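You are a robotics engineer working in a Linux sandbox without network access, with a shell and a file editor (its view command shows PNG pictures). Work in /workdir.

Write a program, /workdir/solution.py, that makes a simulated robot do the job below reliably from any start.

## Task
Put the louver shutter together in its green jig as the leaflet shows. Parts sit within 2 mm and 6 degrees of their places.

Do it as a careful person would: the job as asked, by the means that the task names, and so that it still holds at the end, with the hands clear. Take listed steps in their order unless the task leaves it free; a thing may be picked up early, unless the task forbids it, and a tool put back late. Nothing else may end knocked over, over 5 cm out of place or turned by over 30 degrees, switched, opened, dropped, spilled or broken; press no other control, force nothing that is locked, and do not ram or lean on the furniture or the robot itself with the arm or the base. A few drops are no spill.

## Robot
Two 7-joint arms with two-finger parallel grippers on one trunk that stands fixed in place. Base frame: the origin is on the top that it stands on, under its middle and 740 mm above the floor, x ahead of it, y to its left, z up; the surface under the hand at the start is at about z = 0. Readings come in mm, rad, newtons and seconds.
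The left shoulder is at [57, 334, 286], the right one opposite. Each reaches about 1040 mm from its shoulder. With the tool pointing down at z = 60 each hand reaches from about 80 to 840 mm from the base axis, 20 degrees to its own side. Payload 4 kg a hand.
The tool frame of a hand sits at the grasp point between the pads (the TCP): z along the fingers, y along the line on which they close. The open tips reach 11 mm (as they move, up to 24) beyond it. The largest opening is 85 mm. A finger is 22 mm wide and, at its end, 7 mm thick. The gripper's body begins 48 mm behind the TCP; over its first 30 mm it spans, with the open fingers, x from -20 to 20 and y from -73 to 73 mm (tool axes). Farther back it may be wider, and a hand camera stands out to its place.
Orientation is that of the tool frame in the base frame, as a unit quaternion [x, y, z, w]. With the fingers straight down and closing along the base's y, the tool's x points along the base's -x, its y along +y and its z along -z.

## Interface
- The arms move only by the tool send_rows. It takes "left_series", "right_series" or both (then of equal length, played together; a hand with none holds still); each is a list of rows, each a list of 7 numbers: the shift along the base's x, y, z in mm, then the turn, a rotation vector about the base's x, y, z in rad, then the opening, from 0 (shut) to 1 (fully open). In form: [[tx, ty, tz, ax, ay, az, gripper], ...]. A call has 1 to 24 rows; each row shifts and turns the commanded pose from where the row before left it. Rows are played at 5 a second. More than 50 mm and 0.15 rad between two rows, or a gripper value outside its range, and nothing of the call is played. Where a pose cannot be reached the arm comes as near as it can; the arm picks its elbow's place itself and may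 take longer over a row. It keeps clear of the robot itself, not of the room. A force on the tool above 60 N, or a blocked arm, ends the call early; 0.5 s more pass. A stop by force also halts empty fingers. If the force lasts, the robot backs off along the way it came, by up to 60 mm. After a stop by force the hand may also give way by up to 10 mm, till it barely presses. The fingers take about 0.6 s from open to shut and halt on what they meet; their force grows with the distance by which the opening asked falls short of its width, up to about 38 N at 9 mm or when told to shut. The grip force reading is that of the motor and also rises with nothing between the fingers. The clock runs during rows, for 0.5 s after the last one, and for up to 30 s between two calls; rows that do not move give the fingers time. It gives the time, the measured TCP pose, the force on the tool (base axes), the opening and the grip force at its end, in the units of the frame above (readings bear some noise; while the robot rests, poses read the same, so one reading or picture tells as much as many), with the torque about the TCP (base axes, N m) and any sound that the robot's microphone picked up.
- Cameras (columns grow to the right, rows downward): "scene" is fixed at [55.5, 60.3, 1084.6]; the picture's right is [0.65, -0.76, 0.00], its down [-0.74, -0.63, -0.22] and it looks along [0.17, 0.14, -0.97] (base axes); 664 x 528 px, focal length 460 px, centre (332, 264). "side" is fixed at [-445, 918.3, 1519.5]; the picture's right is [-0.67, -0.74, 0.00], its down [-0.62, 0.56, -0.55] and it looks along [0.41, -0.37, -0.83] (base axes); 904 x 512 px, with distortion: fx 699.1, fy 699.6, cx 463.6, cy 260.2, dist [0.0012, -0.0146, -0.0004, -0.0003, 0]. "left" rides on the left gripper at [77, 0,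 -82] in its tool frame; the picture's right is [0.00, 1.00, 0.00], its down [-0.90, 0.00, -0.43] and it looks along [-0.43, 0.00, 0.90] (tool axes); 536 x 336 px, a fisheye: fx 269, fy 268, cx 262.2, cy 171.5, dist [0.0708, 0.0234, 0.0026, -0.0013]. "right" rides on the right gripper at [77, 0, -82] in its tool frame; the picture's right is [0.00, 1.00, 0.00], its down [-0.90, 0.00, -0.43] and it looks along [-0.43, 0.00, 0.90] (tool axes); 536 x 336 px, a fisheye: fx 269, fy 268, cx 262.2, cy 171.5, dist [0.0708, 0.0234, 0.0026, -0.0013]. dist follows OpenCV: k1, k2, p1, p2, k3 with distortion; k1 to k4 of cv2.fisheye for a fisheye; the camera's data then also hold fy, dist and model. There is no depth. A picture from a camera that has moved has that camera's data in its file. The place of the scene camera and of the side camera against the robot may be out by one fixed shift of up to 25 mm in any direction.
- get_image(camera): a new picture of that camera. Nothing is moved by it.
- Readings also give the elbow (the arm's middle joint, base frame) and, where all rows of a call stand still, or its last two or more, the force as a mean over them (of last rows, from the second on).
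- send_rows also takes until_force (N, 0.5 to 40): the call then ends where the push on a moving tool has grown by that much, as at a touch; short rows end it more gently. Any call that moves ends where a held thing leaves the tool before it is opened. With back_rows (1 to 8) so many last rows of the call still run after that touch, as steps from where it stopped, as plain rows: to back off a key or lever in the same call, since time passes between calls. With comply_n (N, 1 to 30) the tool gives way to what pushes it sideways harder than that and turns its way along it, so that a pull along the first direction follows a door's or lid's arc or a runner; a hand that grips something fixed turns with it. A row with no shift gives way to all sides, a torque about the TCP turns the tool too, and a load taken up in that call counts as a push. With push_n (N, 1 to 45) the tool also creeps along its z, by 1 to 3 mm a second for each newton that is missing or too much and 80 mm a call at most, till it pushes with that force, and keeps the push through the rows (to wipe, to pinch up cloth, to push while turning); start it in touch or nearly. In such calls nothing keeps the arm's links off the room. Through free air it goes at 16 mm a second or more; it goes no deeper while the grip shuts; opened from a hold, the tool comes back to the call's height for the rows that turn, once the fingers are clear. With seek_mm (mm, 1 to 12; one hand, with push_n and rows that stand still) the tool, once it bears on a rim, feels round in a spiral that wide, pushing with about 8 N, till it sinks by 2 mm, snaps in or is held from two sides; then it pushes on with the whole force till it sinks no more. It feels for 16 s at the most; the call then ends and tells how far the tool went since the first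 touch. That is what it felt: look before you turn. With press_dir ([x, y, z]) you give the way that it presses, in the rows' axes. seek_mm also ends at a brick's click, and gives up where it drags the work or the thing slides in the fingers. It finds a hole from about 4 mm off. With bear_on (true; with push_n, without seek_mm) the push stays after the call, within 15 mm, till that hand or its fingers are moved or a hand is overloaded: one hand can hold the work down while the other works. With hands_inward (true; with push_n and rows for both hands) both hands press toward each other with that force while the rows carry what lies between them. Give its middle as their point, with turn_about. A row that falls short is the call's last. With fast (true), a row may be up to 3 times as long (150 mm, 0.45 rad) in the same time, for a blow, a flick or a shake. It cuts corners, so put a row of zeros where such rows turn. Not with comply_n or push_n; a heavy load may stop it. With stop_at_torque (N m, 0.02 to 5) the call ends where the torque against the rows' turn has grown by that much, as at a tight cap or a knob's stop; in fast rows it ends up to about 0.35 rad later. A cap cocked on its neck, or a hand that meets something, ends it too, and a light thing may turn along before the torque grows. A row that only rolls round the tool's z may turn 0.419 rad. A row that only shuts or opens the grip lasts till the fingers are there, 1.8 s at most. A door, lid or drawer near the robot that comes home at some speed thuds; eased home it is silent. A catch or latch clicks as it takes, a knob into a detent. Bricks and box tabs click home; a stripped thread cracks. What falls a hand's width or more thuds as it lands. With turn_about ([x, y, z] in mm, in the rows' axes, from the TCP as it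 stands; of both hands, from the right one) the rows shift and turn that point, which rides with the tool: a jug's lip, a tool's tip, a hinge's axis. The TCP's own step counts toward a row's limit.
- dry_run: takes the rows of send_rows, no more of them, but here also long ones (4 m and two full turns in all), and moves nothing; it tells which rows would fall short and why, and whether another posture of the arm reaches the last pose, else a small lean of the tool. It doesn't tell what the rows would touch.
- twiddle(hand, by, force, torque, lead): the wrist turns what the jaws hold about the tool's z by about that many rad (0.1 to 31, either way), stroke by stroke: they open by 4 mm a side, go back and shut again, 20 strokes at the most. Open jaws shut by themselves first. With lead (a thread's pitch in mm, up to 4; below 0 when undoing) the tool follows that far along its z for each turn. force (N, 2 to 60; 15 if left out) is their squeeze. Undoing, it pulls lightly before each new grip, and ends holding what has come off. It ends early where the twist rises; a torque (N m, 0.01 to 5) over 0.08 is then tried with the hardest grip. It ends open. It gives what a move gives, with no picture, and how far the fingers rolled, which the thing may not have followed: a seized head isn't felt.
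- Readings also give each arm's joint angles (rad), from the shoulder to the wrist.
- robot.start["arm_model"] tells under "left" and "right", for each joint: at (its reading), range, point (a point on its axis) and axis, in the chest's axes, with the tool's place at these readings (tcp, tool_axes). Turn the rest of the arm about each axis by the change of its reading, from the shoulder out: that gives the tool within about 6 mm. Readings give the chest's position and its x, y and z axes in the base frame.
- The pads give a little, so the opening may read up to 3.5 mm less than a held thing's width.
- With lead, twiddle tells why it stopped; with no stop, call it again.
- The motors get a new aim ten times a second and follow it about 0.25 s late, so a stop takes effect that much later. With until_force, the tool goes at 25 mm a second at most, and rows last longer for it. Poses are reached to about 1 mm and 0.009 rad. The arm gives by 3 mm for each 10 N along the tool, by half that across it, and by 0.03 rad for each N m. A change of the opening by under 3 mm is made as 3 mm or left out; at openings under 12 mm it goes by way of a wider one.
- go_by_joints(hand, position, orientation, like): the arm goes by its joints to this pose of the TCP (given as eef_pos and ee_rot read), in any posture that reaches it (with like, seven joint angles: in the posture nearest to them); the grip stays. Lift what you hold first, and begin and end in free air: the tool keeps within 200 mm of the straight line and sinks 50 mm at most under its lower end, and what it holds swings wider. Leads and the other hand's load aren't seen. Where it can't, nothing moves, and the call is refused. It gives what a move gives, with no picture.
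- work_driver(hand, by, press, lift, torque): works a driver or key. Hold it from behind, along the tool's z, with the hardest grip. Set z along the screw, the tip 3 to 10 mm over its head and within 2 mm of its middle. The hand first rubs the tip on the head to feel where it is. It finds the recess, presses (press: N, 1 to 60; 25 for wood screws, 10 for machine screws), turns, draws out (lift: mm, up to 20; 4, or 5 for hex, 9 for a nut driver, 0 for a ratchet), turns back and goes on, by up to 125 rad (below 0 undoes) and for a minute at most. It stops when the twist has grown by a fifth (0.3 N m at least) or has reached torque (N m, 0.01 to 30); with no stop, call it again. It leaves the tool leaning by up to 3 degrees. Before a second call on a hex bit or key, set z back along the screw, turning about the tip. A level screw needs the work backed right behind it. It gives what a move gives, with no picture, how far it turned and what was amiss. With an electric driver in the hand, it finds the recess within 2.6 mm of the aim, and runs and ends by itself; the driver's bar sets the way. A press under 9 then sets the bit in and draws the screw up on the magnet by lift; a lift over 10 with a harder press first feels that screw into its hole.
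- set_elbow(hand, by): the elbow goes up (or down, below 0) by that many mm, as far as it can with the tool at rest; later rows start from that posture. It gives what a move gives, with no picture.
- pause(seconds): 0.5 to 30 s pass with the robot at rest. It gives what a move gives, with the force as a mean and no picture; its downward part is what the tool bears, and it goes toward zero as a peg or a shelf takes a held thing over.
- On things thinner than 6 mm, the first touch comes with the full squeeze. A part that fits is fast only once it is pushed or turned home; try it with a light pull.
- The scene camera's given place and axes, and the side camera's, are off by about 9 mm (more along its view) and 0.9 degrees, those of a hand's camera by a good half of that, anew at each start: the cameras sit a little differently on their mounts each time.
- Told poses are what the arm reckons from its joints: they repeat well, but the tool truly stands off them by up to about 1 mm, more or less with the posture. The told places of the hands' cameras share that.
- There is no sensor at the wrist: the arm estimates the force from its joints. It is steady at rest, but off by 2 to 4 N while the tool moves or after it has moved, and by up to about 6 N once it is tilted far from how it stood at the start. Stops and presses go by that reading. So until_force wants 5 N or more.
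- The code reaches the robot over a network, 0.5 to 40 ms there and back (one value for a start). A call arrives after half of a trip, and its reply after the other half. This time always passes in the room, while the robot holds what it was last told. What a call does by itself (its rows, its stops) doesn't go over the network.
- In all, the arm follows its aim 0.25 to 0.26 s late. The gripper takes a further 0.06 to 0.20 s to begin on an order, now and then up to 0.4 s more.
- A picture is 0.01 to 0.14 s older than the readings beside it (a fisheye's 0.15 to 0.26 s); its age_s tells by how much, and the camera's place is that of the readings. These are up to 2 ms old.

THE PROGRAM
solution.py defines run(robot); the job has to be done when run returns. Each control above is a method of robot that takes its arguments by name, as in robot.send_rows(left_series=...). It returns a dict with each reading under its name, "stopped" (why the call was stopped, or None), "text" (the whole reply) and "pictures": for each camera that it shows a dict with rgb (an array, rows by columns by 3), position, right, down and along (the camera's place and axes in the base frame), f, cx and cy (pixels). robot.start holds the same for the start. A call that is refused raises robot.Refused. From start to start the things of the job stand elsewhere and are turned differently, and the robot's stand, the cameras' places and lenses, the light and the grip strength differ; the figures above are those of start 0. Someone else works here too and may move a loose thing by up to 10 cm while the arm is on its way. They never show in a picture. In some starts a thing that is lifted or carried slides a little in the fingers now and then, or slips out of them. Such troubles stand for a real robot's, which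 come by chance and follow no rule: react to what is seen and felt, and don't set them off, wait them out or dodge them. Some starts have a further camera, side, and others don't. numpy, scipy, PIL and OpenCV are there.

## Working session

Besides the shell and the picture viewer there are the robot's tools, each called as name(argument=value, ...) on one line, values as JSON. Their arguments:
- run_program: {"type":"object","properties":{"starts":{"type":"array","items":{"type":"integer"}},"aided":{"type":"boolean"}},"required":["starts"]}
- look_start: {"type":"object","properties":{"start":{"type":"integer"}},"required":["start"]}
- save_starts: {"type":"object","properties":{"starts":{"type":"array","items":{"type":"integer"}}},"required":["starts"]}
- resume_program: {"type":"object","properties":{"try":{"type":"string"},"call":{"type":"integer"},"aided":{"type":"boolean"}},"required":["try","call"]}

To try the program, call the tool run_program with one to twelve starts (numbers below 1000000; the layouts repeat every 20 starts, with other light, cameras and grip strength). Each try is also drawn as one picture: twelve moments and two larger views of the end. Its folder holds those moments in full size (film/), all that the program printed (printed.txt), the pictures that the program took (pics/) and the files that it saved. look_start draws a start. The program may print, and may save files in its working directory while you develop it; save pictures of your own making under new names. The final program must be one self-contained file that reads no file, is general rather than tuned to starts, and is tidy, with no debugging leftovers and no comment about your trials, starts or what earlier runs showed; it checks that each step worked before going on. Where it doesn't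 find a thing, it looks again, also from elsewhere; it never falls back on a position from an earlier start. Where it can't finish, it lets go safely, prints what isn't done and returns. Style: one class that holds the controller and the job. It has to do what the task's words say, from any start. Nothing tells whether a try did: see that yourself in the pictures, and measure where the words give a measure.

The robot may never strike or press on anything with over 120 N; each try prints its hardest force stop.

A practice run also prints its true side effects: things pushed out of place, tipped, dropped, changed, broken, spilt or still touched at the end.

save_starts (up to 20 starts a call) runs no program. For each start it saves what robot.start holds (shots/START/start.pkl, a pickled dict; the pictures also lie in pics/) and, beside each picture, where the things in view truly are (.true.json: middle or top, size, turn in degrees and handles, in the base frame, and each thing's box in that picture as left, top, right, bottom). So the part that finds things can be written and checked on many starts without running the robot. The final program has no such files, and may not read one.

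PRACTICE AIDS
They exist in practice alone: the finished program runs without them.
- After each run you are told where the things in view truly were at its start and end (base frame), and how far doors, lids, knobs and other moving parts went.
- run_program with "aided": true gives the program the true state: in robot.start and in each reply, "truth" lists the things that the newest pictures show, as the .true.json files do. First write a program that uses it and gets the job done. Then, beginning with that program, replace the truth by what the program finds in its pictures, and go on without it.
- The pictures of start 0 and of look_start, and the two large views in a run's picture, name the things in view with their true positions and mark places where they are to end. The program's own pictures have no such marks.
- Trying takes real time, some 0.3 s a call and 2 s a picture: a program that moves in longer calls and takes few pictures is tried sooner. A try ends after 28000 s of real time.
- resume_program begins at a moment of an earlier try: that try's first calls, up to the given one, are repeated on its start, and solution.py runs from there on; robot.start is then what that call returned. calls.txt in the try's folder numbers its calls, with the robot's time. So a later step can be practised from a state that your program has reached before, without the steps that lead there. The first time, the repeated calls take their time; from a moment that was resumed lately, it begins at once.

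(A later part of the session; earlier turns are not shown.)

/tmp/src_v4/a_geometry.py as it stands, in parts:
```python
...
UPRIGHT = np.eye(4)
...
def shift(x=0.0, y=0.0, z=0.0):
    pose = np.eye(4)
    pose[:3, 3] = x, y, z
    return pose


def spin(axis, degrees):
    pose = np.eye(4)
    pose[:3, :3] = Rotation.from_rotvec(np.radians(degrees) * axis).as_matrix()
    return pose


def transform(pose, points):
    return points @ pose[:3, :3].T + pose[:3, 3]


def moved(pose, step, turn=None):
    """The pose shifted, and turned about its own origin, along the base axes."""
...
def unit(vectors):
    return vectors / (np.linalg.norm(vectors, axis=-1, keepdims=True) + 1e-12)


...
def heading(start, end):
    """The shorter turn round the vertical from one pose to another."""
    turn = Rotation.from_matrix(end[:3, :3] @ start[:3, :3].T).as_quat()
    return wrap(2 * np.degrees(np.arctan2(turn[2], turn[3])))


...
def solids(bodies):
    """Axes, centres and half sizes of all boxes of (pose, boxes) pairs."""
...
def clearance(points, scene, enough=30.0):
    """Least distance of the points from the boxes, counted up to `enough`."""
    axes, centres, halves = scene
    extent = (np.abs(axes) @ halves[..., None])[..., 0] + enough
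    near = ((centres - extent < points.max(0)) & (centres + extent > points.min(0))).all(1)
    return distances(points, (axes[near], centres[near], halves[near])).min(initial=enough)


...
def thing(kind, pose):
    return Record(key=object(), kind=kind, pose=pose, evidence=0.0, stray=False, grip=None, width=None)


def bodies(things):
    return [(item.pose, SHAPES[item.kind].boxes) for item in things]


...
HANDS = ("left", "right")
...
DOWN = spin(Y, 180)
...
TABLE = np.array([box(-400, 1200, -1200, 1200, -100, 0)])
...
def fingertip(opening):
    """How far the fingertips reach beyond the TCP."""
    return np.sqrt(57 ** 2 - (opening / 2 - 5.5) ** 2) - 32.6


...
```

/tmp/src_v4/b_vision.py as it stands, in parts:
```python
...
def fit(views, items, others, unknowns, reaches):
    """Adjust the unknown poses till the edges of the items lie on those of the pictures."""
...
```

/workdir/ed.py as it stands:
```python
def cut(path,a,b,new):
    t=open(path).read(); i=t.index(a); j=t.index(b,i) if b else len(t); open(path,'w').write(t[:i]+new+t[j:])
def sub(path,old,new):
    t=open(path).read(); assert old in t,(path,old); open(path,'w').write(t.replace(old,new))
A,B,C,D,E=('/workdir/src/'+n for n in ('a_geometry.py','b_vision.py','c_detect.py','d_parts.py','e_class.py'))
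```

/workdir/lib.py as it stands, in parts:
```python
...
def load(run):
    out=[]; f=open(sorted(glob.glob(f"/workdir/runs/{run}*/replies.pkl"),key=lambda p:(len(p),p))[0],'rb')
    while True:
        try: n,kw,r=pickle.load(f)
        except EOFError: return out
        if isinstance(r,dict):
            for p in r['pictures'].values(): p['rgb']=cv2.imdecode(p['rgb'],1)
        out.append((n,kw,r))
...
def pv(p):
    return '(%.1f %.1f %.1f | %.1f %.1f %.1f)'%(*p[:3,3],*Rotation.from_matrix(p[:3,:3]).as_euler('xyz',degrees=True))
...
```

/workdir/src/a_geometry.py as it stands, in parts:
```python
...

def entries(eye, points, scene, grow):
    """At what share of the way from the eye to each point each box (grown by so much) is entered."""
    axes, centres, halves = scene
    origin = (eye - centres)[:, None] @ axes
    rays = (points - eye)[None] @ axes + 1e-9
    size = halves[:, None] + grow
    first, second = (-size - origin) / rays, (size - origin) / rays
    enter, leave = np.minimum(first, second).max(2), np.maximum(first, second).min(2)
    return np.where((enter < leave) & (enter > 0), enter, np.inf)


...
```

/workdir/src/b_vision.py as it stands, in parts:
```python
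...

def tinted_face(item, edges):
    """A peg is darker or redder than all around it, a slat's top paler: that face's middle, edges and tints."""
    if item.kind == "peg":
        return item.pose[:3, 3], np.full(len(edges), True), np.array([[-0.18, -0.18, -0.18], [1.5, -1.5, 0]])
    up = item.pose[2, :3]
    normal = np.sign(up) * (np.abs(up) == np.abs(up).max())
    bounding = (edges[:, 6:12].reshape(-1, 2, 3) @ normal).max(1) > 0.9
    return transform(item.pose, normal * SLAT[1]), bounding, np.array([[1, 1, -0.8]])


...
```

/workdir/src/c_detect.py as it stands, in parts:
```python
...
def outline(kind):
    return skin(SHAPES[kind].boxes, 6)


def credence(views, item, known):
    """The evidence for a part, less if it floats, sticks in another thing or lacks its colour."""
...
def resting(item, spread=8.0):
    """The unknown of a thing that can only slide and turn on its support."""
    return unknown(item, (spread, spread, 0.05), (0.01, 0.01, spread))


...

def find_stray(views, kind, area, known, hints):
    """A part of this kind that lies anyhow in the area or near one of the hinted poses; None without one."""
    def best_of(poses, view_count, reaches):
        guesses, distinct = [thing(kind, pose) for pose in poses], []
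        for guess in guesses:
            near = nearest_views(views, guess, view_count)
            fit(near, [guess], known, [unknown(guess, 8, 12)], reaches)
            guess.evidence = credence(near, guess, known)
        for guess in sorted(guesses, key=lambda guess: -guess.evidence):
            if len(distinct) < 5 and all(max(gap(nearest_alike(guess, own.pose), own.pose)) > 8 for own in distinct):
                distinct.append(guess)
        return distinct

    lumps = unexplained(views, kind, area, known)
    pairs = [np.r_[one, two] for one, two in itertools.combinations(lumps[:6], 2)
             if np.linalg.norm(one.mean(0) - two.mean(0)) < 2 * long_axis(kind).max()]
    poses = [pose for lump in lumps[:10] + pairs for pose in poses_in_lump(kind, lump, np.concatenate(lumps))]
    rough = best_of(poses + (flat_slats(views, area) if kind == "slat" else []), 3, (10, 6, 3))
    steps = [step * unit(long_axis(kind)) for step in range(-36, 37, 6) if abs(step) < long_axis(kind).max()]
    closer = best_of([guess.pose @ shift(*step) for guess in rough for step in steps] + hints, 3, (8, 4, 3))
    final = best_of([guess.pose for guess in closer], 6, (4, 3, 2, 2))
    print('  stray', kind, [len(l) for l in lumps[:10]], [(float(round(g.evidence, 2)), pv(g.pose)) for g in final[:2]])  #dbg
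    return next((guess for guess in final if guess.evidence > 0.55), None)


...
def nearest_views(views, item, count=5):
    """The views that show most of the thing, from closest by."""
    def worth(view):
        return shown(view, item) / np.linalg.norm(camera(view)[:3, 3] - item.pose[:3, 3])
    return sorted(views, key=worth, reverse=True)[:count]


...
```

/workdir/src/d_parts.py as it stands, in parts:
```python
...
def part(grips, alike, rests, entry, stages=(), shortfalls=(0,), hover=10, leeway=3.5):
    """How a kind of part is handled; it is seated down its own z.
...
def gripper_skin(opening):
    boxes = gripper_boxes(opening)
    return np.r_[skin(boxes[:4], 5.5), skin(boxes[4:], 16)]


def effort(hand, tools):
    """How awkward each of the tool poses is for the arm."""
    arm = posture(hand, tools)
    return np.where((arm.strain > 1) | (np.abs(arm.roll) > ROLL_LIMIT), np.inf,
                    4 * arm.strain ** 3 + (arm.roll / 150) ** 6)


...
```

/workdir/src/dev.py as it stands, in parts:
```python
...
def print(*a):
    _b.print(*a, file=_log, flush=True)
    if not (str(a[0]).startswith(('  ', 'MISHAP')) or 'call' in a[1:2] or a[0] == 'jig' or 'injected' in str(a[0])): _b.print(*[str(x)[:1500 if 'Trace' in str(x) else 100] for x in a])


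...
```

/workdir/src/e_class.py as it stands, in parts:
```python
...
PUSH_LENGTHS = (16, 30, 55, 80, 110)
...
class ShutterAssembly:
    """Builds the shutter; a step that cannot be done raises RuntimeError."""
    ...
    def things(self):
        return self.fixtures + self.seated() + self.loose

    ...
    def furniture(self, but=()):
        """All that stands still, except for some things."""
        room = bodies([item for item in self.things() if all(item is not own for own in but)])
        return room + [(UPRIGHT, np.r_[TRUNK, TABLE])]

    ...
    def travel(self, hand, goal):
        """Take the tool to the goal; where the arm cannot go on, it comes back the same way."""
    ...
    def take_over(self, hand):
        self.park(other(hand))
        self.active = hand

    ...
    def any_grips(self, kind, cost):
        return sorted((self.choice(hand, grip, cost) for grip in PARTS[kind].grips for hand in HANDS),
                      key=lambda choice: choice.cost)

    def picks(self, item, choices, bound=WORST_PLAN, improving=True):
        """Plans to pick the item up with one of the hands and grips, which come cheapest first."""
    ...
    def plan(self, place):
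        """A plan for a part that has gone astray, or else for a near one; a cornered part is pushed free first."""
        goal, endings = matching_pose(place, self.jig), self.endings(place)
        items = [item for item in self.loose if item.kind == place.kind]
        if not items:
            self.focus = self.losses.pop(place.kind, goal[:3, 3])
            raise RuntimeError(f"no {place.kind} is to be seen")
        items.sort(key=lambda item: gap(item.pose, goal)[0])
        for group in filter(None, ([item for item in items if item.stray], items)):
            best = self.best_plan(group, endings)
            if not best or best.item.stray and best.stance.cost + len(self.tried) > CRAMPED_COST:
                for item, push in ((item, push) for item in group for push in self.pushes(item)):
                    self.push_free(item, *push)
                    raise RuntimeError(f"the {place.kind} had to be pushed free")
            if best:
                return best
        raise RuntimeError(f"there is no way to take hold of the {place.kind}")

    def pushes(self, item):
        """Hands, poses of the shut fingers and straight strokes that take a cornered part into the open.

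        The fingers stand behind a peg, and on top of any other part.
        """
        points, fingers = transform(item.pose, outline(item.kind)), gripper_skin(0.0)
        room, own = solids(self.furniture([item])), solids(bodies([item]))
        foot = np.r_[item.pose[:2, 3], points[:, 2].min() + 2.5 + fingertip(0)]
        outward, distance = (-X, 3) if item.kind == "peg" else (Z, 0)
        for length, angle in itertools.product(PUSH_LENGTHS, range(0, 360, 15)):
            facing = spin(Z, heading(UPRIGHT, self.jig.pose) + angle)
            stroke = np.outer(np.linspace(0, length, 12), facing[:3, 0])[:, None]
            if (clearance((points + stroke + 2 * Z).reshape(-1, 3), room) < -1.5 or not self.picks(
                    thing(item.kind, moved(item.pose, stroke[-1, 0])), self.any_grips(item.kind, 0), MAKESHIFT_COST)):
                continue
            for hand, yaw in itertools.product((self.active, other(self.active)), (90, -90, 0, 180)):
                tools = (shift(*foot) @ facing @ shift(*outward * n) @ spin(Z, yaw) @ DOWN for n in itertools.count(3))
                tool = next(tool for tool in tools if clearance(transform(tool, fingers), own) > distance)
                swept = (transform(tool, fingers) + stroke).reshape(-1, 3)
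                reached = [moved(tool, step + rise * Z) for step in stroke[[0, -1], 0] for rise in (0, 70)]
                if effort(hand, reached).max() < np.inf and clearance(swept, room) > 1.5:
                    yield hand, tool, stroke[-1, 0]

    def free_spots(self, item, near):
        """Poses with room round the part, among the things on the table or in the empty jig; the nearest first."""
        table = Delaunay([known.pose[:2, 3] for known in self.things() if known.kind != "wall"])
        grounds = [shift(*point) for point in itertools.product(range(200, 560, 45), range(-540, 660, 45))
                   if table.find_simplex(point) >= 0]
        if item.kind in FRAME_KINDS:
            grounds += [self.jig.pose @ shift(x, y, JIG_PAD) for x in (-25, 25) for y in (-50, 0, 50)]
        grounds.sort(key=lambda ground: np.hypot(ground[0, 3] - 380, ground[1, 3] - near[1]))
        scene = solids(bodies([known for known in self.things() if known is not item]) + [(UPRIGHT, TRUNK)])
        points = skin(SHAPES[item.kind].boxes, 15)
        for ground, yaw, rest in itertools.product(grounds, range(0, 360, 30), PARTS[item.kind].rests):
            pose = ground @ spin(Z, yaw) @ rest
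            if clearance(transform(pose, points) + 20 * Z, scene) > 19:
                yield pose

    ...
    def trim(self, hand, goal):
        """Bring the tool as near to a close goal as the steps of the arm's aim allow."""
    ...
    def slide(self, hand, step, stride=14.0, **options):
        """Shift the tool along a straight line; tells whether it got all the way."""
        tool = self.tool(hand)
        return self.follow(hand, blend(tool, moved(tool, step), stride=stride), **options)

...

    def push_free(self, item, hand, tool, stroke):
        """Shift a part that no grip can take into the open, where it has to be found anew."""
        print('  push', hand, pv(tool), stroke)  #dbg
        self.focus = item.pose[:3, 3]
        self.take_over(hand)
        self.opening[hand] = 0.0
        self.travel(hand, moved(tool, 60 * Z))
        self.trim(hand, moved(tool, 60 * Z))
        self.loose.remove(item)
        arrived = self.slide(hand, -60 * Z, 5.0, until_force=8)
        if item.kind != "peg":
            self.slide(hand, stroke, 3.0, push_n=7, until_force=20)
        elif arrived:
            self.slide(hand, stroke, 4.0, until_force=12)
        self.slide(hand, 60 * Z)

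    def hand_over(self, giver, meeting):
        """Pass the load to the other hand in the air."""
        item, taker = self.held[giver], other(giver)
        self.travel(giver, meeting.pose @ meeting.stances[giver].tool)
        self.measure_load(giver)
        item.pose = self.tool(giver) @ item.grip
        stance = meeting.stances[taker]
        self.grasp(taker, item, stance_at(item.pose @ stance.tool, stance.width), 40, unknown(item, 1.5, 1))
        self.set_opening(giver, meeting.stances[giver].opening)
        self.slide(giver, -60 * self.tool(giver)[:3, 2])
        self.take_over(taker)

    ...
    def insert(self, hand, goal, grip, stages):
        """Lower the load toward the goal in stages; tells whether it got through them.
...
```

run_program(starts=[27,22,40,25], aided=true)

```text
start 27: the program ran to its end; ended at 2616 s after 1418 calls; force stops 0; side effects: none; picture: runs/033_start27/film.png
truly, at the start (base frame, mm): hinge stile middle [240.0, 230.0, 14.0], turned -169.0 degrees; plain stile middle [338.0, 316.0, 14.0], turned 180.0 degrees; shutter rail middle [432.0, -308.0, 14.0], turned 1.0 degrees; cover strip middle [470.0, 389.0, 5.0], turned 6.0 degrees; shutter rail middle [503.0, -351.0, 14.0], turned -1.0 degrees; cover strip middle [439.0, 493.0, 5.0], turned 10.0 degrees; corner peg middle [469.0, 29.0, 19.0], turned -77.0 degrees; corner peg middle [518.0, 109.0, 19.0], turned -77.0 degrees; corner peg middle [453.0, -184.0, 19.0], turned 112.0 degrees; corner peg middle [630.0, -310.0, 19.0], turned 146.0 degrees; louver slat middle [302.0, -226.0, 22.0], turned -90.0 degrees; louver slat middle [302.0, -254.0, 22.0], turned -90.0 degrees; louver slat middle [302.0, -282.0, 22.0], turned -90.0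 degrees; louver slat middle [302.0, -310.0, 22.0], turned -90.0 degrees; louver slat middle [302.0, -338.0, 22.0], turned -90.0 degrees; louver slat middle [302.0, -366.0, 22.0], turned -90.0 degrees
truly, at the end (base frame, mm): hinge stile middle [256.0, 20.0, 26.0], turned -90.0 degrees; plain stile middle [415.0, 20.0, 26.0], turned -90.0 degrees; shutter rail middle [336.0, 150.0, 26.0], turned -90.0 degrees; cover strip middle [415.0, 21.0, 45.0], turned -90.0 degrees; shutter rail middle [338.0, -110.0, 26.0], turned 90.0 degrees; cover strip middle [259.0, 19.0, 45.0], turned -90.0 degrees; corner peg middle [415.0, -110.0, 34.0], turned -11.0 degrees; corner peg middle [259.0, 150.0, 34.0], turned -78.0 degrees; corner peg middle [415.0, 150.0, 34.0], turned 124.0 degrees; corner peg middle [259.0, -110.0, 35.0], turned -123.0 degrees; louver slat middle [336.0, 106.0, 28.0], turned -90.0 degrees; louver slat middle [338.0, 77.0, 28.0], turned -90.0 degrees; louver slat middle [337.0, 48.0, 28.0], turned -90.0 degrees; louver slat middle [337.0, 19.0, 28.0], turned -90.0 degrees; louver slat middle [336.0, -10.0, 28.0], turned -90.0 degrees; louver slat middle [337.0, -39.0, 28.0], turned -90.0 degrees
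peg 3: the fingers did not get the peg
slat 2: the slat had to be pushed free
slat 2: the left hand did not get through: stopped in row 4 (left hand): the held thing left the too
slat 2: the slat did not come up: stopped in row 5 (right hand): the held thing left the tool; the c
slat 5: the slat did not come up: stopped in row 3 (right hand): the held thing left the tool; the c
slat 5: it does not go in
slat 5: it is not in its place
calls 1418 real 1459 cpu 341 robot t 2616.2

start 22: the program ran to its end; ended at 1941 s after 1109 calls; force stops 0; side effects: none; picture: runs/033_start22/film.png
truly, at the start (base frame, mm): hinge stile middle [336.0, 249.0, 14.0], turned -173.0 degrees; plain stile middle [392.0, 334.0, 14.0], turned 179.0 degrees; shutter rail middle [425.0, -277.0, 14.0], turned -3.0 degrees; cover strip middle [333.0, 390.0, 5.0], turned 2.0 degrees; shutter rail middle [544.0, -366.0, 14.0], turned -153.0 degrees; cover strip middle [324.0, 499.0, 5.0], turned -173.0 degrees; corner peg middle [489.0, -180.0, 19.0], turned 100.0 degrees; corner peg middle [210.0, -32.0, 19.0], turned -62.0 degrees; corner peg middle [482.0, -95.0, 19.0], turned -34.0 degrees; corner peg middle [465.0, 94.0, 19.0], turned -44.0 degrees; louver slat middle [302.0, -226.0, 22.0], turned -90.0 degrees; louver slat middle [302.0, -254.0, 22.0], turned -90.0 degrees; louver slat middle [302.0, -282.0, 22.0], turned -90.0 degrees; louver slat middle [302.0, -310.0, 22.0], turned -90.0 degrees; louver slat middle [302.0, -338.0, 22.0], turned -90.0 degrees; louver slat middle [302.0, -366.0, 22.0], turned -90.0 degrees
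truly, at the end (base frame, mm): hinge stile middle [256.0, 20.0, 26.0], turned -90.0 degrees; plain stile middle [415.0, 20.0, 26.0], turned -90.0 degrees; shutter rail middle [338.0, 150.0, 26.0], turned -90.0 degrees; cover strip middle [415.0, 19.0, 45.0], turned -90.0 degrees; shutter rail middle [337.0, -110.0, 26.0], turned -90.0 degrees; cover strip middle [259.0, 21.0, 45.0], turned 90.0 degrees; corner peg middle [259.0, -110.0, 34.0], turned 169.0 degrees; corner peg middle [259.0, 150.0, 34.0], turned -57.0 degrees; corner peg middle [416.0, -111.0, 34.0], turned 33.0 degrees; corner peg middle [415.0, 150.0, 34.0], turned -78.0 degrees; louver slat middle [338.0, 106.0, 28.0], turned -90.0 degrees; louver slat middle [338.0, 77.0, 28.0], turned -90.0 degrees; louver slat middle [337.0, 48.0, 28.0], turned -90.0 degrees; louver slat middle [338.0, 19.0, 28.0], turned -90.0 degrees; louver slat middle [338.0, -10.0, 28.0], turned -90.0 degrees; louver slat middle [338.0, -39.0, 28.0], turned -90.0 degrees
cover 1: it does not go in
calls 1109 real 1132 cpu 239 robot t 1941.0

start 40: the program ran to its end; ended at 2144 s after 1013 calls; force stops 0; side effects: none; picture: runs/033_start40/film.png
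truly, at the start (base frame, mm): hinge stile middle [205.0, 453.0, 14.0], turned 174.0 degrees; plain stile middle [285.0, 532.0, 14.0], turned 177.0 degrees; shutter rail middle [339.0, -200.0, 14.0], turned 176.0 degrees; cover strip middle [277.0, 590.0, 5.0], turned 0.0 degrees; shutter rail middle [520.0, -81.0, 14.0], turned -79.0 degrees; cover strip middle [320.0, 653.0, 5.0], turned 0.0 degrees; corner peg middle [336.0, -14.0, 19.0], turned 83.0 degrees; corner peg middle [262.0, 12.0, 19.0], turned 154.0 degrees; corner peg middle [366.0, -59.0, 19.0], turned 104.0 degrees; corner peg middle [349.0, 18.0, 19.0], turned -73.0 degrees; louver slat middle [202.0, -26.0, 22.0], turned -90.0 degrees; louver slat middle [202.0, -54.0, 22.0], turned -90.0 degrees; louver slat middle [202.0, -82.0, 22.0], turned -90.0 degrees; louver slat middle [202.0, -110.0, 22.0], turned -90.0 degrees; louver slat middle [202.0, -138.0, 22.0], turned -90.0 degrees; louver slat middle [202.0, -166.0, 22.0], turned -90.0 degrees
truly, at the end (base frame, mm): hinge stile middle [156.0, 220.0, 26.0], turned -90.0 degrees; plain stile middle [316.0, 219.0, 26.0], turned -90.0 degrees; shutter rail middle [238.0, 90.0, 26.0], turned 90.0 degrees; cover strip middle [277.0, 590.0, 5.0], turned 0.0 degrees; shutter rail middle [237.0, 350.0, 26.0], turned 90.0 degrees; cover strip middle [320.0, 653.0, 5.0], turned 0.0 degrees; corner peg middle [315.0, 349.0, 34.0], turned 146.0 degrees; corner peg middle [159.0, 350.0, 34.0], turned 33.0 degrees; corner peg middle [316.0, 90.0, 34.0], turned 12.0 degrees; corner peg middle [159.0, 90.0, 34.0], turned -34.0 degrees; louver slat middle [238.0, 306.0, 28.0], turned -90.0 degrees; louver slat middle [238.0, 277.0, 28.0], turned -90.0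 degrees; louver slat middle [234.0, 31.0, 3.0], turned -93.0 degrees; louver slat middle [238.0, 248.0, 28.0], turned -90.0 degrees; louver slat middle [222.0, 13.0, 7.0], turned -91.0 degrees; louver slat middle [238.0, 219.0, 28.0], turned -90.0 degrees
slat 3: the fingers did not get the slat
slat 6: there is no way to take hold of the slat
slat 6: there is no way to take hold of the slat
slat 6: there is no way to take hold of the slat
slat 6: there is no way to take hold of the slat
slat 6: there is no way to take hold of the slat
slat 6: there is no way to take hold of the slat
slat 6: there is no way to take hold of the slat
slat 6: there is no way to take hold of the slat
Traceback (most recent call last):
  File "solution.py", line 1894, in run
    experiment(job) if 'experiment' in globals() else job.run()
    ~~~~~~~~~~^^^^^
  File "solution.py", line 1929, in experiment
    job.robot.checkpoint(job); job.fill(place)
                               ~~~~~~~~^^^^^^^
  File "solution.py", line 1810, in fill
    raise RuntimeError(f"{place.name} could not be put in")
RuntimeError: slat 6 could not be put in

calls 1013 real 1303 cpu 441 robot t 2143.9

start 25: the program ran to its end; ended at 2513 s after 1325 calls; force stops 0; side effects: none; picture: runs/033_start25/film.png
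truly, at the start (base frame, mm): hinge stile middle [325.0, 350.0, 14.0], turned 174.0 degrees; plain stile middle [343.0, 426.0, 14.0], turned 177.0 degrees; shutter rail middle [277.0, -367.0, 14.0], turned -101.0 degrees; cover strip middle [348.0, 532.0, 5.0], turned -16.0 degrees; shutter rail middle [580.0, -274.0, 14.0], turned -158.0 degrees; cover strip middle [295.0, 646.0, 5.0], turned -175.0 degrees; corner peg middle [459.0, -106.0, 19.0], turned 66.0 degrees; corner peg middle [298.0, -95.0, 19.0], turned 28.0 degrees; corner peg middle [414.0, 16.0, 19.0], turned 29.0 degrees; corner peg middle [464.0, 246.0, 19.0], turned -88.0 degrees; louver slat middle [252.0, -126.0, 22.0], turned -90.0 degrees; louver slat middle [252.0, -154.0, 22.0], turned -90.0 degrees; louver slat middle [252.0, -182.0, 22.0], turned -90.0 degrees; louver slat middle [252.0, -210.0, 22.0], turned -90.0 degrees; louver slat middle [252.0, -238.0, 22.0], turned -90.0 degrees; louver slat middle [252.0, -266.0, 22.0], turned -90.0 degrees
truly, at the end (base frame, mm): hinge stile middle [206.0, 120.0, 26.0], turned -90.0 degrees; plain stile middle [365.0, 120.0, 26.0], turned -90.0 degrees; shutter rail middle [288.0, -10.0, 26.0], turned -90.0 degrees; cover strip middle [365.0, 120.0, 45.0], turned -90.0 degrees; shutter rail middle [287.0, 250.0, 26.0], turned -90.0 degrees; cover strip middle [209.0, 120.0, 45.0], turned 91.0 degrees; corner peg middle [366.0, -10.0, 34.0], turned -124.0 degrees; corner peg middle [209.0, 250.0, 34.0], turned -56.0 degrees; corner peg middle [209.0, -11.0, 34.0], turned 147.0 degrees; corner peg middle [365.0, 250.0, 34.0], turned -123.0 degrees; louver slat middle [287.0, 206.0, 28.0], turned -90.0 degrees; louver slat middle [287.0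, 177.0, 28.0], turned -90.0 degrees; louver slat middle [288.0, 148.0, 28.0], turned -90.0 degrees; louver slat middle [287.0, 119.0, 28.0], turned 90.0 degrees; louver slat middle [286.0, 90.0, 28.0], turned -90.0 degrees; louver slat middle [287.0, 61.0, 28.0], turned -90.0 degrees
hinge stile: the hinge stile is not where it was
peg 4: the fingers did not get the peg
peg 4: the fingers did not get the peg
peg 4: the fingers did not get the peg
peg 4: the fingers did not get the peg
peg 4: the fingers did not get the peg
peg 4: it is not in its place
slat 4: the slat had to be pushed free
calls 1325 real 1417 cpu 398 robot t 2513.4
```

```bash
cd /workdir && grep -c INJECT runs/033*/log.txt; grep -A200 "slat 3 call" runs/033_start40/log.txt | grep -v "insert\|elbow\|in hand\|look 0.[789]\|gripped\|^   \[\|MISHAP" | cut -c1-190 | head -52
```

```text
runs/033_start22/log.txt:10
runs/033_start25/log.txt:14
runs/033_start27/log.txt:13
runs/033_start40/log.txt:11
slat 3 call 661 left cost 0.1 0.1 grip (3.8 0.0 25.8 | 180.0 9.0 -0.0) 15.6  cpu 0.2
  INJECT slat (210.4 -7.0 81.6 | 9.9 0.0 0.1)
slat 3: the left hand did not get through: injected slip
  stray slat [3446, 112, 50] [(0.68, '(398.1 119.1 29.7 | 86.6 -7.5 97.5)'), (0.65, '(232.3 25.8 2.4 | 90.0 -0.8 -5.2)')]
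  stray slat [416] [(0.3, '(398.7 118.6 32.1 | 78.8 -10.7 97.2)'), (-0.05, '(285.5 17.7 -5.0 | 133.4 -68.8 140.7)')]
  stray slat [2903, 355, 180, 89, 48, 33] [(0.71, '(232.1 26.1 2.4 | 86.7 0.6 174.8)'), (0.45, '(201.8 -110.6 21.3 | -3.4 -0.5 0.5)')]
  stray slat [2975, 122, 28] [(0.74, '(231.8 25.2 2.4 | 95.6 -1.1 -4.9)'), (0.34, '(211.9 28.4 4.6 | 108.8 0.5 -5.6)')]
  adopted true-est [1.2 0.5 0.1] tilt 0
slat 3 call 718 right cost 27.7 10.1 grip (60.8 24.0 0.0 | 90.0 0.0 -14.0) 33.0 MEET (410.0 -280.0 85.0 | 135.5 -16.4 -33.7)(3.8 -0.0 -25.8 | -0.0 -9.0 0.0) cpu 6.0
slat 3: the fingers did not get the slat
  stray slat [3652, 50, 49, 10] [(0.79, '(232.9 34.5 2.1 | 92.0 0.1 -2.2)'), (0.6, '(237.7 267.5 38.8 | 59.5 -15.9 -15.8)')]
  stray slat [3702, 45, 35] [(0.81, '(233.0 34.5 2.1 | 92.3 0.1 -1.9)'), (0.34, '(221.2 34.7 2.8 | 81.6 -0.3 178.4)')]
  adopted true-est [1.1 1.  1.4] tilt 0
slat 3 call 748 left cost 1.9 0.1 grip (3.8 0.0 25.8 | 180.0 9.0 -0.0) 15.6  cpu 13.6
  INJECT slat (223.8 101.8 81.0 | 25.9 0.0 -0.3)
slat 3: the left hand did not get through: injected slip
  stray slat [2810, 18] [(0.78, '(223.5 88.2 42.7 | 90.0 0.0 15.5)'), (0.56, '(215.2 -94.8 9.0 | 87.0 -7.2 91.8)')]
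  stray slat [3094, 36, 9] [(0.82, '(223.5 88.2 42.8 | 89.4 -0.1 15.5)'), (0.45, '(233.5 33.4 2.4 | 89.6 0.1 178.2)')]
  adopted true-est [0.4 0.2 0.4] tilt 180
slat 3 call 785 right cost 22.7 2.5 grip (45.0 22.0 0.0 | 90.0 0.0 -0.0) 36 MEET (410.0 -280.0 85.0 | 149.2 -12.5 7.0)(5.9 0.0 -26.3 | 0.0 -14.0 0.0) cpu 1.6
  confirm 0.8 (0.2 -1.0 -0.2 | -0.8 -0.2 0.0) [ 1.  -0.5] true-est [ 1.3  0.4 -1.4] tilt 50
slat 4 call 836 left cost 0.1 0.1 grip (3.8 0.0 25.8 | 180.0 9.0 -0.0) 15.6  cpu 22.4
  INJECT slat (221.3 49.5 83.1 | 22.9 0.1 -0.2)
slat 4: the left hand did not get through: injected slip
  stray slat [3202, 31, 12] [(0.84, '(222.3 13.5 6.4 | 70.9 0.9 179.7)'), (0.48, '(395.7 118.4 33.4 | 83.6 -9.4 97.5)')]
  stray slat [4954, 26, 17, 13] [(0.83, '(222.3 13.5 6.5 | 109.1 -1.0 -0.2)'), (0.58, '(222.2 12.0 5.9 | 121.0 -0.3 -1.1)')]
  adopted true-est [-0.3  0.6  0.3] tilt 17
slat 4 call 867 right cost 1.2 0.1 grip (10.7 0.0 26.7 | 180.0 26.0 -0.0) 15.6  cpu 6.0
  confirm 0.82 (0.2 -1.2 -0.6 | -0.8 -0.1 -0.0) [ 0.8 -1.1] true-est [ 1.3 -0.2  1.7] tilt 50
slat 5 call 901 left cost 0.4 0.1 grip (3.8 -0.0 25.8 | 180.0 9.0 -0.0) 15.6  cpu 6.4
  confirm 0.82 (0.1 -1.1 -0.9 | -0.9 -0.1 -0.0) [ 0.9 -1.1] 
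slat 6: there is no way to take hold of the slat
slat 6: there is no way to take hold of the slat
slat 6: there is no way to take hold of the slat
slat 6: there is no way to take hold of the slat
slat 6: there is no way to take hold of the slat
slat 6: there is no way to take hold of the slat
slat 6: there is no way to take hold of the slat
slat 6: there is no way to take hold of the slat
Traceback (most recent call last):
  File "solution.py", line 1894, in run
    experiment(job) if 'experiment' in globals() else job.run()
    ~~~~~~~~~~^^^^^
  File "solution.py", line 1929, in experiment
    job.robot.checkpoint(job); job.fill(place)
                               ~~~~~~~~^^^^^^^
  File "solution.py", line 1810, in fill
    raise RuntimeError(f"{place.name} could not be put in")
RuntimeError: slat 6 could not be put in

calls 1013 real 1303 cpu 441 robot t 2143.9
```

```bash
cd /workdir && grep -A200 "peg 4 call" runs/033_start25/log.txt | grep -v "elbow\|^   \[" | cut -c1-190 | sed '/slat 1 call/,$d' | head -75
```

```text
peg 4 call 568 left cost 32.1 15.5 grip (-21.2 0.0 8.0 | 0.0 90.0 0.0) 16.7 MEET (410.0 -280.0 85.0 | -180.0 52.5 -120.0)(10.3 -0.0 -32.4 | -0.0 -15.0 0.0) cpu 8.5
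  look 0.83 (483.5 -66.8 4.8 | 177.2 90.0 -35.6) moved [-1.1  0.3 -0. ] true-est [-0.2 -1.  -0. ] tilt 90
peg 4: the fingers did not get the peg
MISHAP at call 574 left (476.9 -61.4 98.2 | -179.7 -0.0 -32.5) {'peg'}
  found peg (483.9 -67.2 4.9 | -147.4 90.0 0.0) 0.87 True
peg 4 call 586 left cost 37.3 19.0 grip (-21.2 0.0 8.0 | -0.0 90.0 0.0) 16.7 MEET (410.0 -280.0 85.0 | -180.0 52.5 -120.0)(10.3 -0.0 -32.4 | -0.0 -15.0 0.0) cpu 23.0
  look 0.75 (483.5 -67.0 4.9 | 178.4 90.0 -34.3) moved [-0.5  0.1 -0. ] true-est [-0.1 -1.2  0.1] tilt 90
peg 4: the fingers did not get the peg
MISHAP at call 591 left (476.8 -62.5 98.6 | 180.0 -0.3 -32.5) {'peg'}
  found peg (484.1 -67.1 4.8 | -147.5 90.0 0.0) 0.86 True
peg 4 call 604 right cost 37.7 17.8 grip (-21.2 0.0 8.0 | 180.0 -90.0 0.0) 16.7 MEET (410.0 -280.0 85.0 | -180.0 22.5 60.0)(10.3 -0.0 -32.4 | -0.0 -15.0 0.0) cpu 18.1
  look 0.8 (485.5 -66.8 4.8 | -147.5 90.0 0.0) moved [ 1.4  0.3 -0. ] true-est [-0.2  0.2  1.7] tilt 90
peg 4: the fingers did not get the peg
MISHAP at call 617 right (477.9 -63.1 98.8 | -179.9 0.1 147.8) {'peg'}
  found peg (484.9 -67.2 4.9 | 8.6 90.0 155.8) 0.87 True
peg 4 call 631 right cost 38.0 14.8 grip (-21.2 -0.0 8.0 | 0.0 90.0 0.0) 16.7 MEET (410.0 -140.0 220.0 | 180.0 37.5 90.0)(10.3 -0.0 -32.4 | -0.0 -15.0 0.0) cpu 6.6
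  look 0.86 (483.8 -67.1 4.9 | 166.5 90.0 -46.1) moved [-1.1  0.1 -0. ] true-est [-0.1 -1.   0.4] tilt 90
peg 4: the fingers did not get the peg
MISHAP at call 638 right (476.9 -62.3 98.5 | -179.9 -0.1 -32.8) {'peg'}
  found peg (484.8 -67.3 4.9 | 6.6 90.0 153.9) 0.85 True
peg 4 call 651 right cost 36.7 14.1 grip (-21.2 0.0 8.0 | -180.0 -90.0 0.0) 16.7 MEET (410.0 -280.0 85.0 | -180.0 22.5 60.0)(10.3 -0.0 -32.4 | -0.0 -15.0 0.0) cpu 4.7
  look 0.76 (485.7 -66.8 4.9 | 8.1 90.0 155.5) moved [ 0.9  0.5 -0. ] true-est [-0.1  0.2  1.9] tilt 90
  gripped 10.1 32.5 [2.3, 0.1, 1.2] (-0.4 0.1 0.5 | -0.0 0.3 -0.1)
  INJECT peg (486.1 -66.8 51.7 | -10.3 89.7 137.2)
peg 4: the peg did not come up: injected slip
MISHAP at call 661 right (478.6 -63.1 84.8 | 179.8 -0.4 147.5) {'peg'}
  found peg (484.1 -68.3 4.9 | 4.3 90.0 152.0) 0.84 True
peg 4 call 676 right cost 41.3 14.9 grip (-21.2 0.0 8.0 | -0.0 90.0 0.0) 19.7 MEET (410.0 -140.0 220.0 | -180.0 37.5 90.0)(10.3 -0.0 -32.4 | -0.0 -15.0 0.0) cpu 4.7
  look 0.89 (483.2 -68.3 4.9 | -147.5 90.0 0.0) moved [-0.9  0.1 -0. ] true-est [-0.1 -0.1  0.3] tilt 90
peg 4: the fingers did not get the peg
MISHAP at call 685 right (475.6 -64.4 97.5 | 179.8 -0.1 -32.3) {'peg'}
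  found peg (484.0 -68.4 4.9 | 5.4 90.0 152.8) 0.88 True
peg 4 call 698 right cost 41.9 14.8 grip (-21.2 0.0 8.0 | 180.0 -90.0 0.0) 19.7 MEET (410.0 -280.0 85.0 | 180.0 22.5 60.0)(10.3 -0.0 -32.4 | -0.0 -15.0 0.0) cpu 20.7
  look 0.74 (484.9 -68.1 4.9 | 3.2 90.0 150.7) moved [ 1.   0.4 -0. ] true-est [-0.1  1.   1.7] tilt 90
  gripped 10.1 32.8 [0.6, -0.7, 2.8] (-0.3 0.7 -0.2 | -0.1 0.1 -0.1)
  in hand 0.81 (0.7 0.2 0.4 | -0.2 1.8 0.0) 10.1 true-est [-0.5  0.1  1.2] tilt 158
  look 0.69 (409.2 -281.2 84.6 | -179.9 20.4 60.1) moved [-0.1 -1.   1.7] true-est [ 1.  -0.2  2.4] tilt 158
  gripped 10.1 33.2 [-1.1, -1.5, 0.0] (-0.7 -0.3 -0.1 | -0.2 -0.2 0.2)
  in hand 0.85 (0.0 0.1 3.7 | 0.2 -0.8 0.0) 10.1 true-est [ 1.3 -0.5 -1. ] tilt 179
  insert (-0.1 0.1 33.0 | 0.1 0.0 0.1) -> (0.1 -1.0 24.1 | 0.1 0.0 0.1) [-0.1, 1.0, 1.8]
  seek [ -4.   -0.1 -17.3] [3.84, -3.84]
the left tool went since the first touch: [-4.3, -0.4, -17.3]

  press 10.9 [-0.6, 0.4, 3.5] true-est [  1.2   2.5 -11. ] tilt 176
peg 4: it is not in its place
MISHAP at call 736 left (368.2 -13.3 116.6 | 180.0 -0.5 -45.2) {'peg'}
  stray peg [761, 289, 107, 76, 47, 27, 13] [(0.69, '(365.5 -13.4 44.0 | 178.4 5.9 88.2)'), (0.59, '(365.2 -12.0 57.6 | 177.2 6.1 77.6)')]
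  stray peg [36] [(0.7, '(365.5 -13.5 43.8 | -179.7 6.3 105.1)'), (0.59, '(365.2 -12.0 57.6 | -2.9 6.4 77.4)')]
  adopted true-est [ 0.5 -0.4 -1.2] tilt 176
peg 4 call 757 left cost 3.3 0.2 grip (-0.0 0.0 -26.4 | 0.0 0.0 180.0) 19.7  cpu 0.4
  look 0.65 (365.2 -13.5 43.8 | -179.8 6.3 105.2) moved [-0.3 -0.  -0.1] true-est [ 0.4 -0.  -1.3] tilt 176
  gripped 10.1 33.1 [-2.0, 0.4, 0.5] (-0.1 -0.5 0.0 | 0.1 0.2 -0.1)
  in hand 0.51 (0.6 0.4 -1.2 | 0.1 3.0 -0.0) 10.1 true-est [0.3 0.4 0.1] tilt 178
  insert (-0.2 -0.3 37.7 | 0.0 -0.3 -0.0) -> (-0.1 -0.4 11.3 | 0.0 -0.3 -0.0) [-0.6, 1.0, 0.3]
  press -0.5 [-2.1, 2.0, 20.1] true-est [-0.3 -0.2  0. ] tilt 177
```

```bash
cd /workdir && ls runs/033_start40/state* | tail -16 | sed 's/.*state_//' | tr '\n' ' '; cat > /tmp/dp.py <<'EOF'
import sys; sys.path.insert(0,'/workdir')
from lib import *
def mk(state):
    job=ShutterAssembly.__new__(ShutterAssembly); vars(job).update({'tried':[],'losses':{},'focus':None,**pickle.load(open('/workdir/runs/'+state,'rb'))}); return job
def P(x,y,z,*e):
    p=shift(x,y,z); p[:3,:3]=Rotation.from_euler('xyz',e,degrees=True).as_matrix(); return p
def dbg(self,item):
    points, fingers = transform(item.pose, outline(item.kind)), gripper_skin(0.0)
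    room, own = solids(self.furniture([item])), solids(bodies([item]))
    print('start',clearance(points+2*Z,room))
    for length, angle in itertools.product(PUSH_LENGTHS, range(0, 360, 15)):
        facing = spin(Z, heading(UPRIGHT, self.jig.pose) + angle)
        stroke = np.outer(np.linspace(0, length, 12), facing[:3, 0])[:, None]
        c=clearance((points + stroke + 2 * Z).reshape(-1, 3), room)
        if c>-1.5:
            p=self.picks(thing(item.kind, moved(item.pose, stroke[-1, 0])), self.any_grips(item.kind, 0), 10)
            print(f'{length}@{angle}:',p and round(p[0].cost,1),end='  ')
    print()
if __name__=='__main__':
    import glob
    job=mk(sys.argv[1]); it=thing('slat',P(231.8,25.2,2.4,95.6,-1.1,-4.9)); it.stray=True; job.loose.append(it)
    print([(i.kind,pv(i.pose)) for i in job.loose+job.fixtures])
    dbg(job,it)
    job=mk('033_start25/state_591.pkl'); it=thing('peg',P(484.1,-67.1,4.8,-147.5,90,0)); job.loose.append(it)
    print([(i.kind,pv(i.pose)) for i in job.loose+job.fixtures if i.kind!='slat'])
    dbg(job,it)
EOF
python3 /tmp/dp.py 033_start40/$(ls runs/033_start40/ | grep state_67) | cut -c1-1800
```

```text
540.pkl 574.pkl 584.pkl 661.pkl 671.pkl 727.pkl 762.pkl 836.pkl 844.pkl 901.pkl 929.pkl 941.pkl 953.pkl 965.pkl 977.pkl 989.pkl [('slat', '(201.7 -193.6 22.0 | -0.0 -0.0 0.4)'), ('slat', '(201.6 -165.9 22.0 | -0.0 -0.0 0.1)'), ('slat', '(201.3 -137.6 22.0 | -0.0 -0.0 0.2)'), ('slat', '(201.2 -109.6 22.0 | -0.0 -0.0 0.2)'), ('cover', '(318.4 655.3 4.6 | -0.0 -0.0 -0.6)'), ('cover', '(275.8 591.7 4.6 | -0.0 -0.0 0.1)'), ('slat', '(231.8 25.2 2.4 | 95.6 -1.1 -4.9)'), ('jig', '(236.5 220.8 12.0 | 0.0 -0.0 0.1)'), ('leaflet', '(425.8 257.4 6.0 | 0.0 30.0 4.6)'), ('wall', '(425.8 0.0 0.0 | 0.0 0.0 0.0)'), ('rack', '(201.6 -109.4 0.0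 | -0.0 -0.0 0.1)'), ('peg block', '(407.0 130.9 0.0 | 0.0 -0.0 0.0)')]
start -1.0919526490501639
16@0: []  16@15: []  16@165: []  16@180: []  16@195: []  16@210: []  16@225: []  16@240: []  16@255: []  16@270: []  16@285: []  16@300: []  16@315: []  16@330: 9.7  16@345: 9.7  30@0: []  30@180: []  30@195: []  30@330: 9.7  30@345: 9.7  55@0: []  55@180: []  55@345: 9.7  80@0: 9.7  80@180: []  80@345: 9.7  110@0: []  110@345: 9.7  
[('cover', '(295.0 645.0 4.5 | -0.0 -0.0 5.3)'), ('cover', '(348.7 531.3 4.5 | 0.0 0.0 163.9)'), ('peg', '(484.1 -67.1 4.8 | -147.5 90.0 0.0)'), ('jig', '(287.5 119.5 12.0 | -0.0 -0.0 0.0)'), ('leaflet', '(501.4 119.8 6.0 | 0.0 30.0 0.1)'), ('wall', '(501.4 0.0 0.0 | 0.0 0.0 0.0)'), ('rack', '(252.6 -210.8 0.1 | -0.0 -0.0 0.2)'), ('peg block', '(458.1 29.6 0.0 | -0.0 -0.0 0.1)')]
start -0.3226239876111663
16@165: []  16@180: []  16@195: 7.9  16@210: 4.9  16@225: 4.9  16@240: 4.9  16@255: 4.9  16@270: 4.9  30@180: 4.6  30@195: 4.6  30@210: 2.8  30@225: 1.1  30@240: 1.1  30@255: 1.7  30@270: 4.4  55@180: 1.7  55@195: 1.2  55@210: 1.2  55@225: 1.2  55@240: 1.2  55@255: 1.2  55@270: 1.1  80@180: 1.5  80@195: 1.5  80@210: 1.5  80@225: 1.5  80@240: 1.4  80@255: 1.2  80@270: 1.2  110@180: 2.9  110@195: 2.0  110@210: 2.2  110@225: 2.1  110@240: 1.8  110@255: 1.4  110@270: 1.2  
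```

```bash
cd /workdir && cat > /tmp/e5.py <<'EOF'
import sys; sys.path.insert(0,'/workdir')
from ed import *
sub(C,'def find_stray(','''def laid_flat(item, known):
    """The pose nearest to the part's own at which it lies level on what is under it."""
    pose = moved(item.pose, 0, Rotation.align_vectors([Z], [item.pose[:3, :3] @ top_face(item)])[0].as_rotvec())
    underside = transform(pose, 0.6 * outline(item.kind))
    underside[:, 2] = transform(pose, outline(item.kind))[:, 2].min()
    room = clearance(underside, solids(bodies(known) + [(UPRIGHT, TABLE)]))
    return moved(pose, -room * Z) if abs(room) < 2.5 else pose


def find_stray(''')
sub(C,'''    return next((guess for guess in final if guess.evidence > 0.55), None)
''','''    if not final or final[0].evidence < 0.55:
        return None
    flat, near = thing(kind, laid_flat(final[0], known)), nearest_views(views, final[0], 6)
    fit(near, [flat], known, [resting(flat, 2)], (3, 2))
    print('  flat', round(credence(near, flat, known), 2), pv(flat.pose))  #dbg
    return flat if credence(near, flat, known) > final[0].evidence - 0.05 else final[0]
''')
sub(B,'''def tinted_face(item, edges):''','''def top_face(item):
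    """The one of the thing's own axes that points up most."""
    up = item.pose[2, :3]
    return np.sign(up) * (np.arange(3) == np.abs(up).argmax())


def tinted_face(item, edges):''')
sub(B,'''    up = item.pose[2, :3]
    normal = np.sign(up) * (np.abs(up) == np.abs(up).max())
''','''    normal = top_face(item)
''')
cut(E,'    def pushes(self, item):','    def free_spots','''    def ways_out(self, item):
        """Straight shifts that take a cornered part to where it can be gripped, the best first."""
        points, room = transform(item.pose, outline(item.kind)) + 2 * Z, solids(self.furniture([item]))
        least, ways = min(clearance(points, room), 0) - 1, []
        for length, angle in itertools.product(PUSH_LENGTHS, range(0, 360, 15)):
            step = length * (self.jig.pose @ spin(Z, angle))[:3, 0] * [1, 1, 0]
            if clearance(swept(points, step), room) > least:
                plans = self.picks(thing(item.kind, moved(item.pose, step)), self.any_grips(item.kind, 0), 8)
                ways += [(plan.cost + length / 25, step) for plan in plans[:1]]
        return [step for _, step in sorted(ways, key=lambda way: way[0])]

    def pushes(self, item):
        """Ways for the shut fingers to shift a cornered part.

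        They drag a part by its top. A peg is better pushed from behind, since from above it only rolls a short way.
        """
        fingers, own, room = gripper_skin(0.0), solids(bodies([item])), solids(self.furniture([item]))
        foot = np.r_[item.pose[:2, 3], transform(item.pose, outline(item.kind))[:, 2].min() + 2.5 + fingertip(0)]
        steps, rolls = self.ways_out(item), item.kind == "peg"
        strokes = [(foot, step, False) for step in steps if rolls]
        strokes += [(foot - rolls * step / 2, (1 + rolls) * step, True) for step in steps
                    if not rolls or np.linalg.norm(step) < 20]
        for (start, stroke, on_top), hand, yaw in itertools.product(strokes, HANDS, (90, -90, 0, 180)):
            facing = spin(Z, np.degrees(np.arctan2(stroke[1], stroke[0])) + yaw - 90 * on_top) @ DOWN
            outward, distance = (Z, 0) if on_top else (-unit(stroke), 3)
            tools = (shift(*start + n * outward) @ facing for n in itertools.count(3))
            tool = next(tool for tool in tools if clearance(transform(tool, fingers), own) > distance)
            reached = [moved(tool, share * stroke + rise * Z) for share in (0, 1) for rise in (0, 70)]
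            if effort(hand, reached).max() < np.inf and clearance(swept(transform(tool, fingers), stroke), room) > 1.5:
                yield Record(item=item, hand=hand, tool=tool, stroke=stroke, on_top=on_top)

''')
cut(E,'    def push_free(self, item, hand','    def hand_over','''    def push_free(self, push):
        """Shift a part that no grip can take into the open, where it has to be found anew."""
        hand = push.hand
        print('  push', hand, pv(push.tool), push.stroke, push.on_top)  #dbg
        self.focus = push.item.pose[:3, 3]
        self.take_over(hand)
        self.opening[hand] = 0.0
        self.travel(hand, moved(push.tool, 60 * Z))
        self.trim(hand, moved(push.tool, 60 * Z))
        self.loose = [loose for loose in self.loose if loose is not push.item]
        arrived = self.slide(hand, -60 * Z, 5.0, until_force=8)
        if push.on_top:
            self.slide(hand, push.stroke, 3.0, push_n=7, until_force=20)
        elif arrived:
            self.slide(hand, push.stroke, 4.0, until_force=12)
        self.slide(hand, 60 * Z)

''')
sub(E,'''                for item, push in ((item, push) for item in group for push in self.pushes(item)):
                    self.push_free(item, *push)
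''','''                for push in itertools.chain.from_iterable(map(self.pushes, group)):
                    self.push_free(push)
''')
sub(A,'def entries(','''def swept(points, step):
    """The points at a dozen stages of a straight shift."""
    return (points + np.linspace(0, 1, 12)[:, None, None] * step).reshape(-1, 3)


def entries(''')
EOF
python3 /tmp/e5.py; grep -n "loose.remove\|\.index(" src/*.py; cat > /tmp/dp2.py <<'EOF'
exec(open('/tmp/dp.py').read().split('def dbg')[0])
def show(job,it):
    t0=time.time(); p=next(job.pushes(it),None); print(pv(it.pose),p and (p.hand,pv(p.tool),p.stroke,p.on_top),'%.1f'%(time.time()-t0))
for e in [(231.8,25.2,2.4,95.6,-1.1,-4.9),(233.0,34.5,2.1,92.3,0.1,-1.9)]:
    job=mk('033_start40/state_671.pkl'); it=thing('slat',P(*e)); it.pose=laid_flat(it,job.things()); it.stray=True; job.loose.append(it); show(job,it)
job=mk('033_start25/state_591.pkl'); it=thing('peg',P(484.1,-67.1,4.8,-147.5,90,0)); print(pv(laid_flat(it,job.things()))); job.loose.append(it); show(job,it)
job=mk('032_start52/state_268.pkl'); job.loose=[i for i in job.loose if i.kind!='peg']; it=thing('peg',P(469,185,4.85,0,90,31+90)); job.loose.append(it); show(job,it)
EOF
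python3 /tmp/dp2.py; grep -B2 -A3 "  push" runs/032_start52/log.txt | cut -c1-200;  grep "found peg" runs/032_start52/log.txt
```

```text
src/e_class.py:248:                    self.loose.remove(item)
(231.8 25.2 2.9 | 90.0 0.0 -4.8) ('left', '(231.8 25.2 30.6 | -180.0 0.0 165.1)', array([28.99, -7.72,  0.  ]), True) 16.0
(233.0 34.5 2.9 | 90.0 0.0 -1.9) ('left', '(233.0 34.5 30.6 | 180.0 0.0 90.1)', array([80.  ,  0.12,  0.  ]), True) 32.3
(484.1 -67.1 4.5 | -147.5 90.0 0.0)
(484.1 -67.1 4.8 | -147.5 90.0 0.0) ('right', '(488.1 -60.2 33.9 | 180.0 0.0 150.0)', array([-15.98, -27.72,   0.  ]), True) 8.6
(469.0 185.0 4.8 | -121.0 90.0 0.0) ('left', '(469.0 150.0 27.0 | 180.0 0.0 -0.0)', array([ 0.01, 55.  ,  0.  ]), False) 9.4
  insert (0.0 0.5 36.4 | -0.0 -0.1 -0.0) -> (0.0 0.5 12.2 | -0.0 -0.1 -0.0) [-1.2, 0.5, 3.8]
  press -0.5 [-5.3, -2.1, 24.4] true-est [-0.7  0.4 -0. ] tilt 1
  push left (469.6 149.5 27.0 | 180.0 0.0 -0.0) [1.42886001e-02 5.49999981e+01 0.00000000e+00]
peg 4: the peg had to be pushed free
MISHAP at call 268 left (469.3 203.9 87.6 | -180.0 -0.3 -0.1) {'peg'}
  found peg (485.2 210.5 4.9 | 177.1 90.0 -92.4) 0.9 True
  found peg (494.7 298.7 19.0 | -0.0 0.0 168.0) 0.96 True
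  found peg (573.8 -62.4 19.0 | -0.0 -0.0 111.3) 0.94 True
  found peg (469.6 184.5 4.9 | 0.8 90.0 122.4) 0.91 True
  found peg (512.5 26.5 19.0 | -0.0 -0.0 111.3) 0.86 True
  found peg (485.2 210.5 4.9 | 177.1 90.0 -92.4) 0.9 True
```

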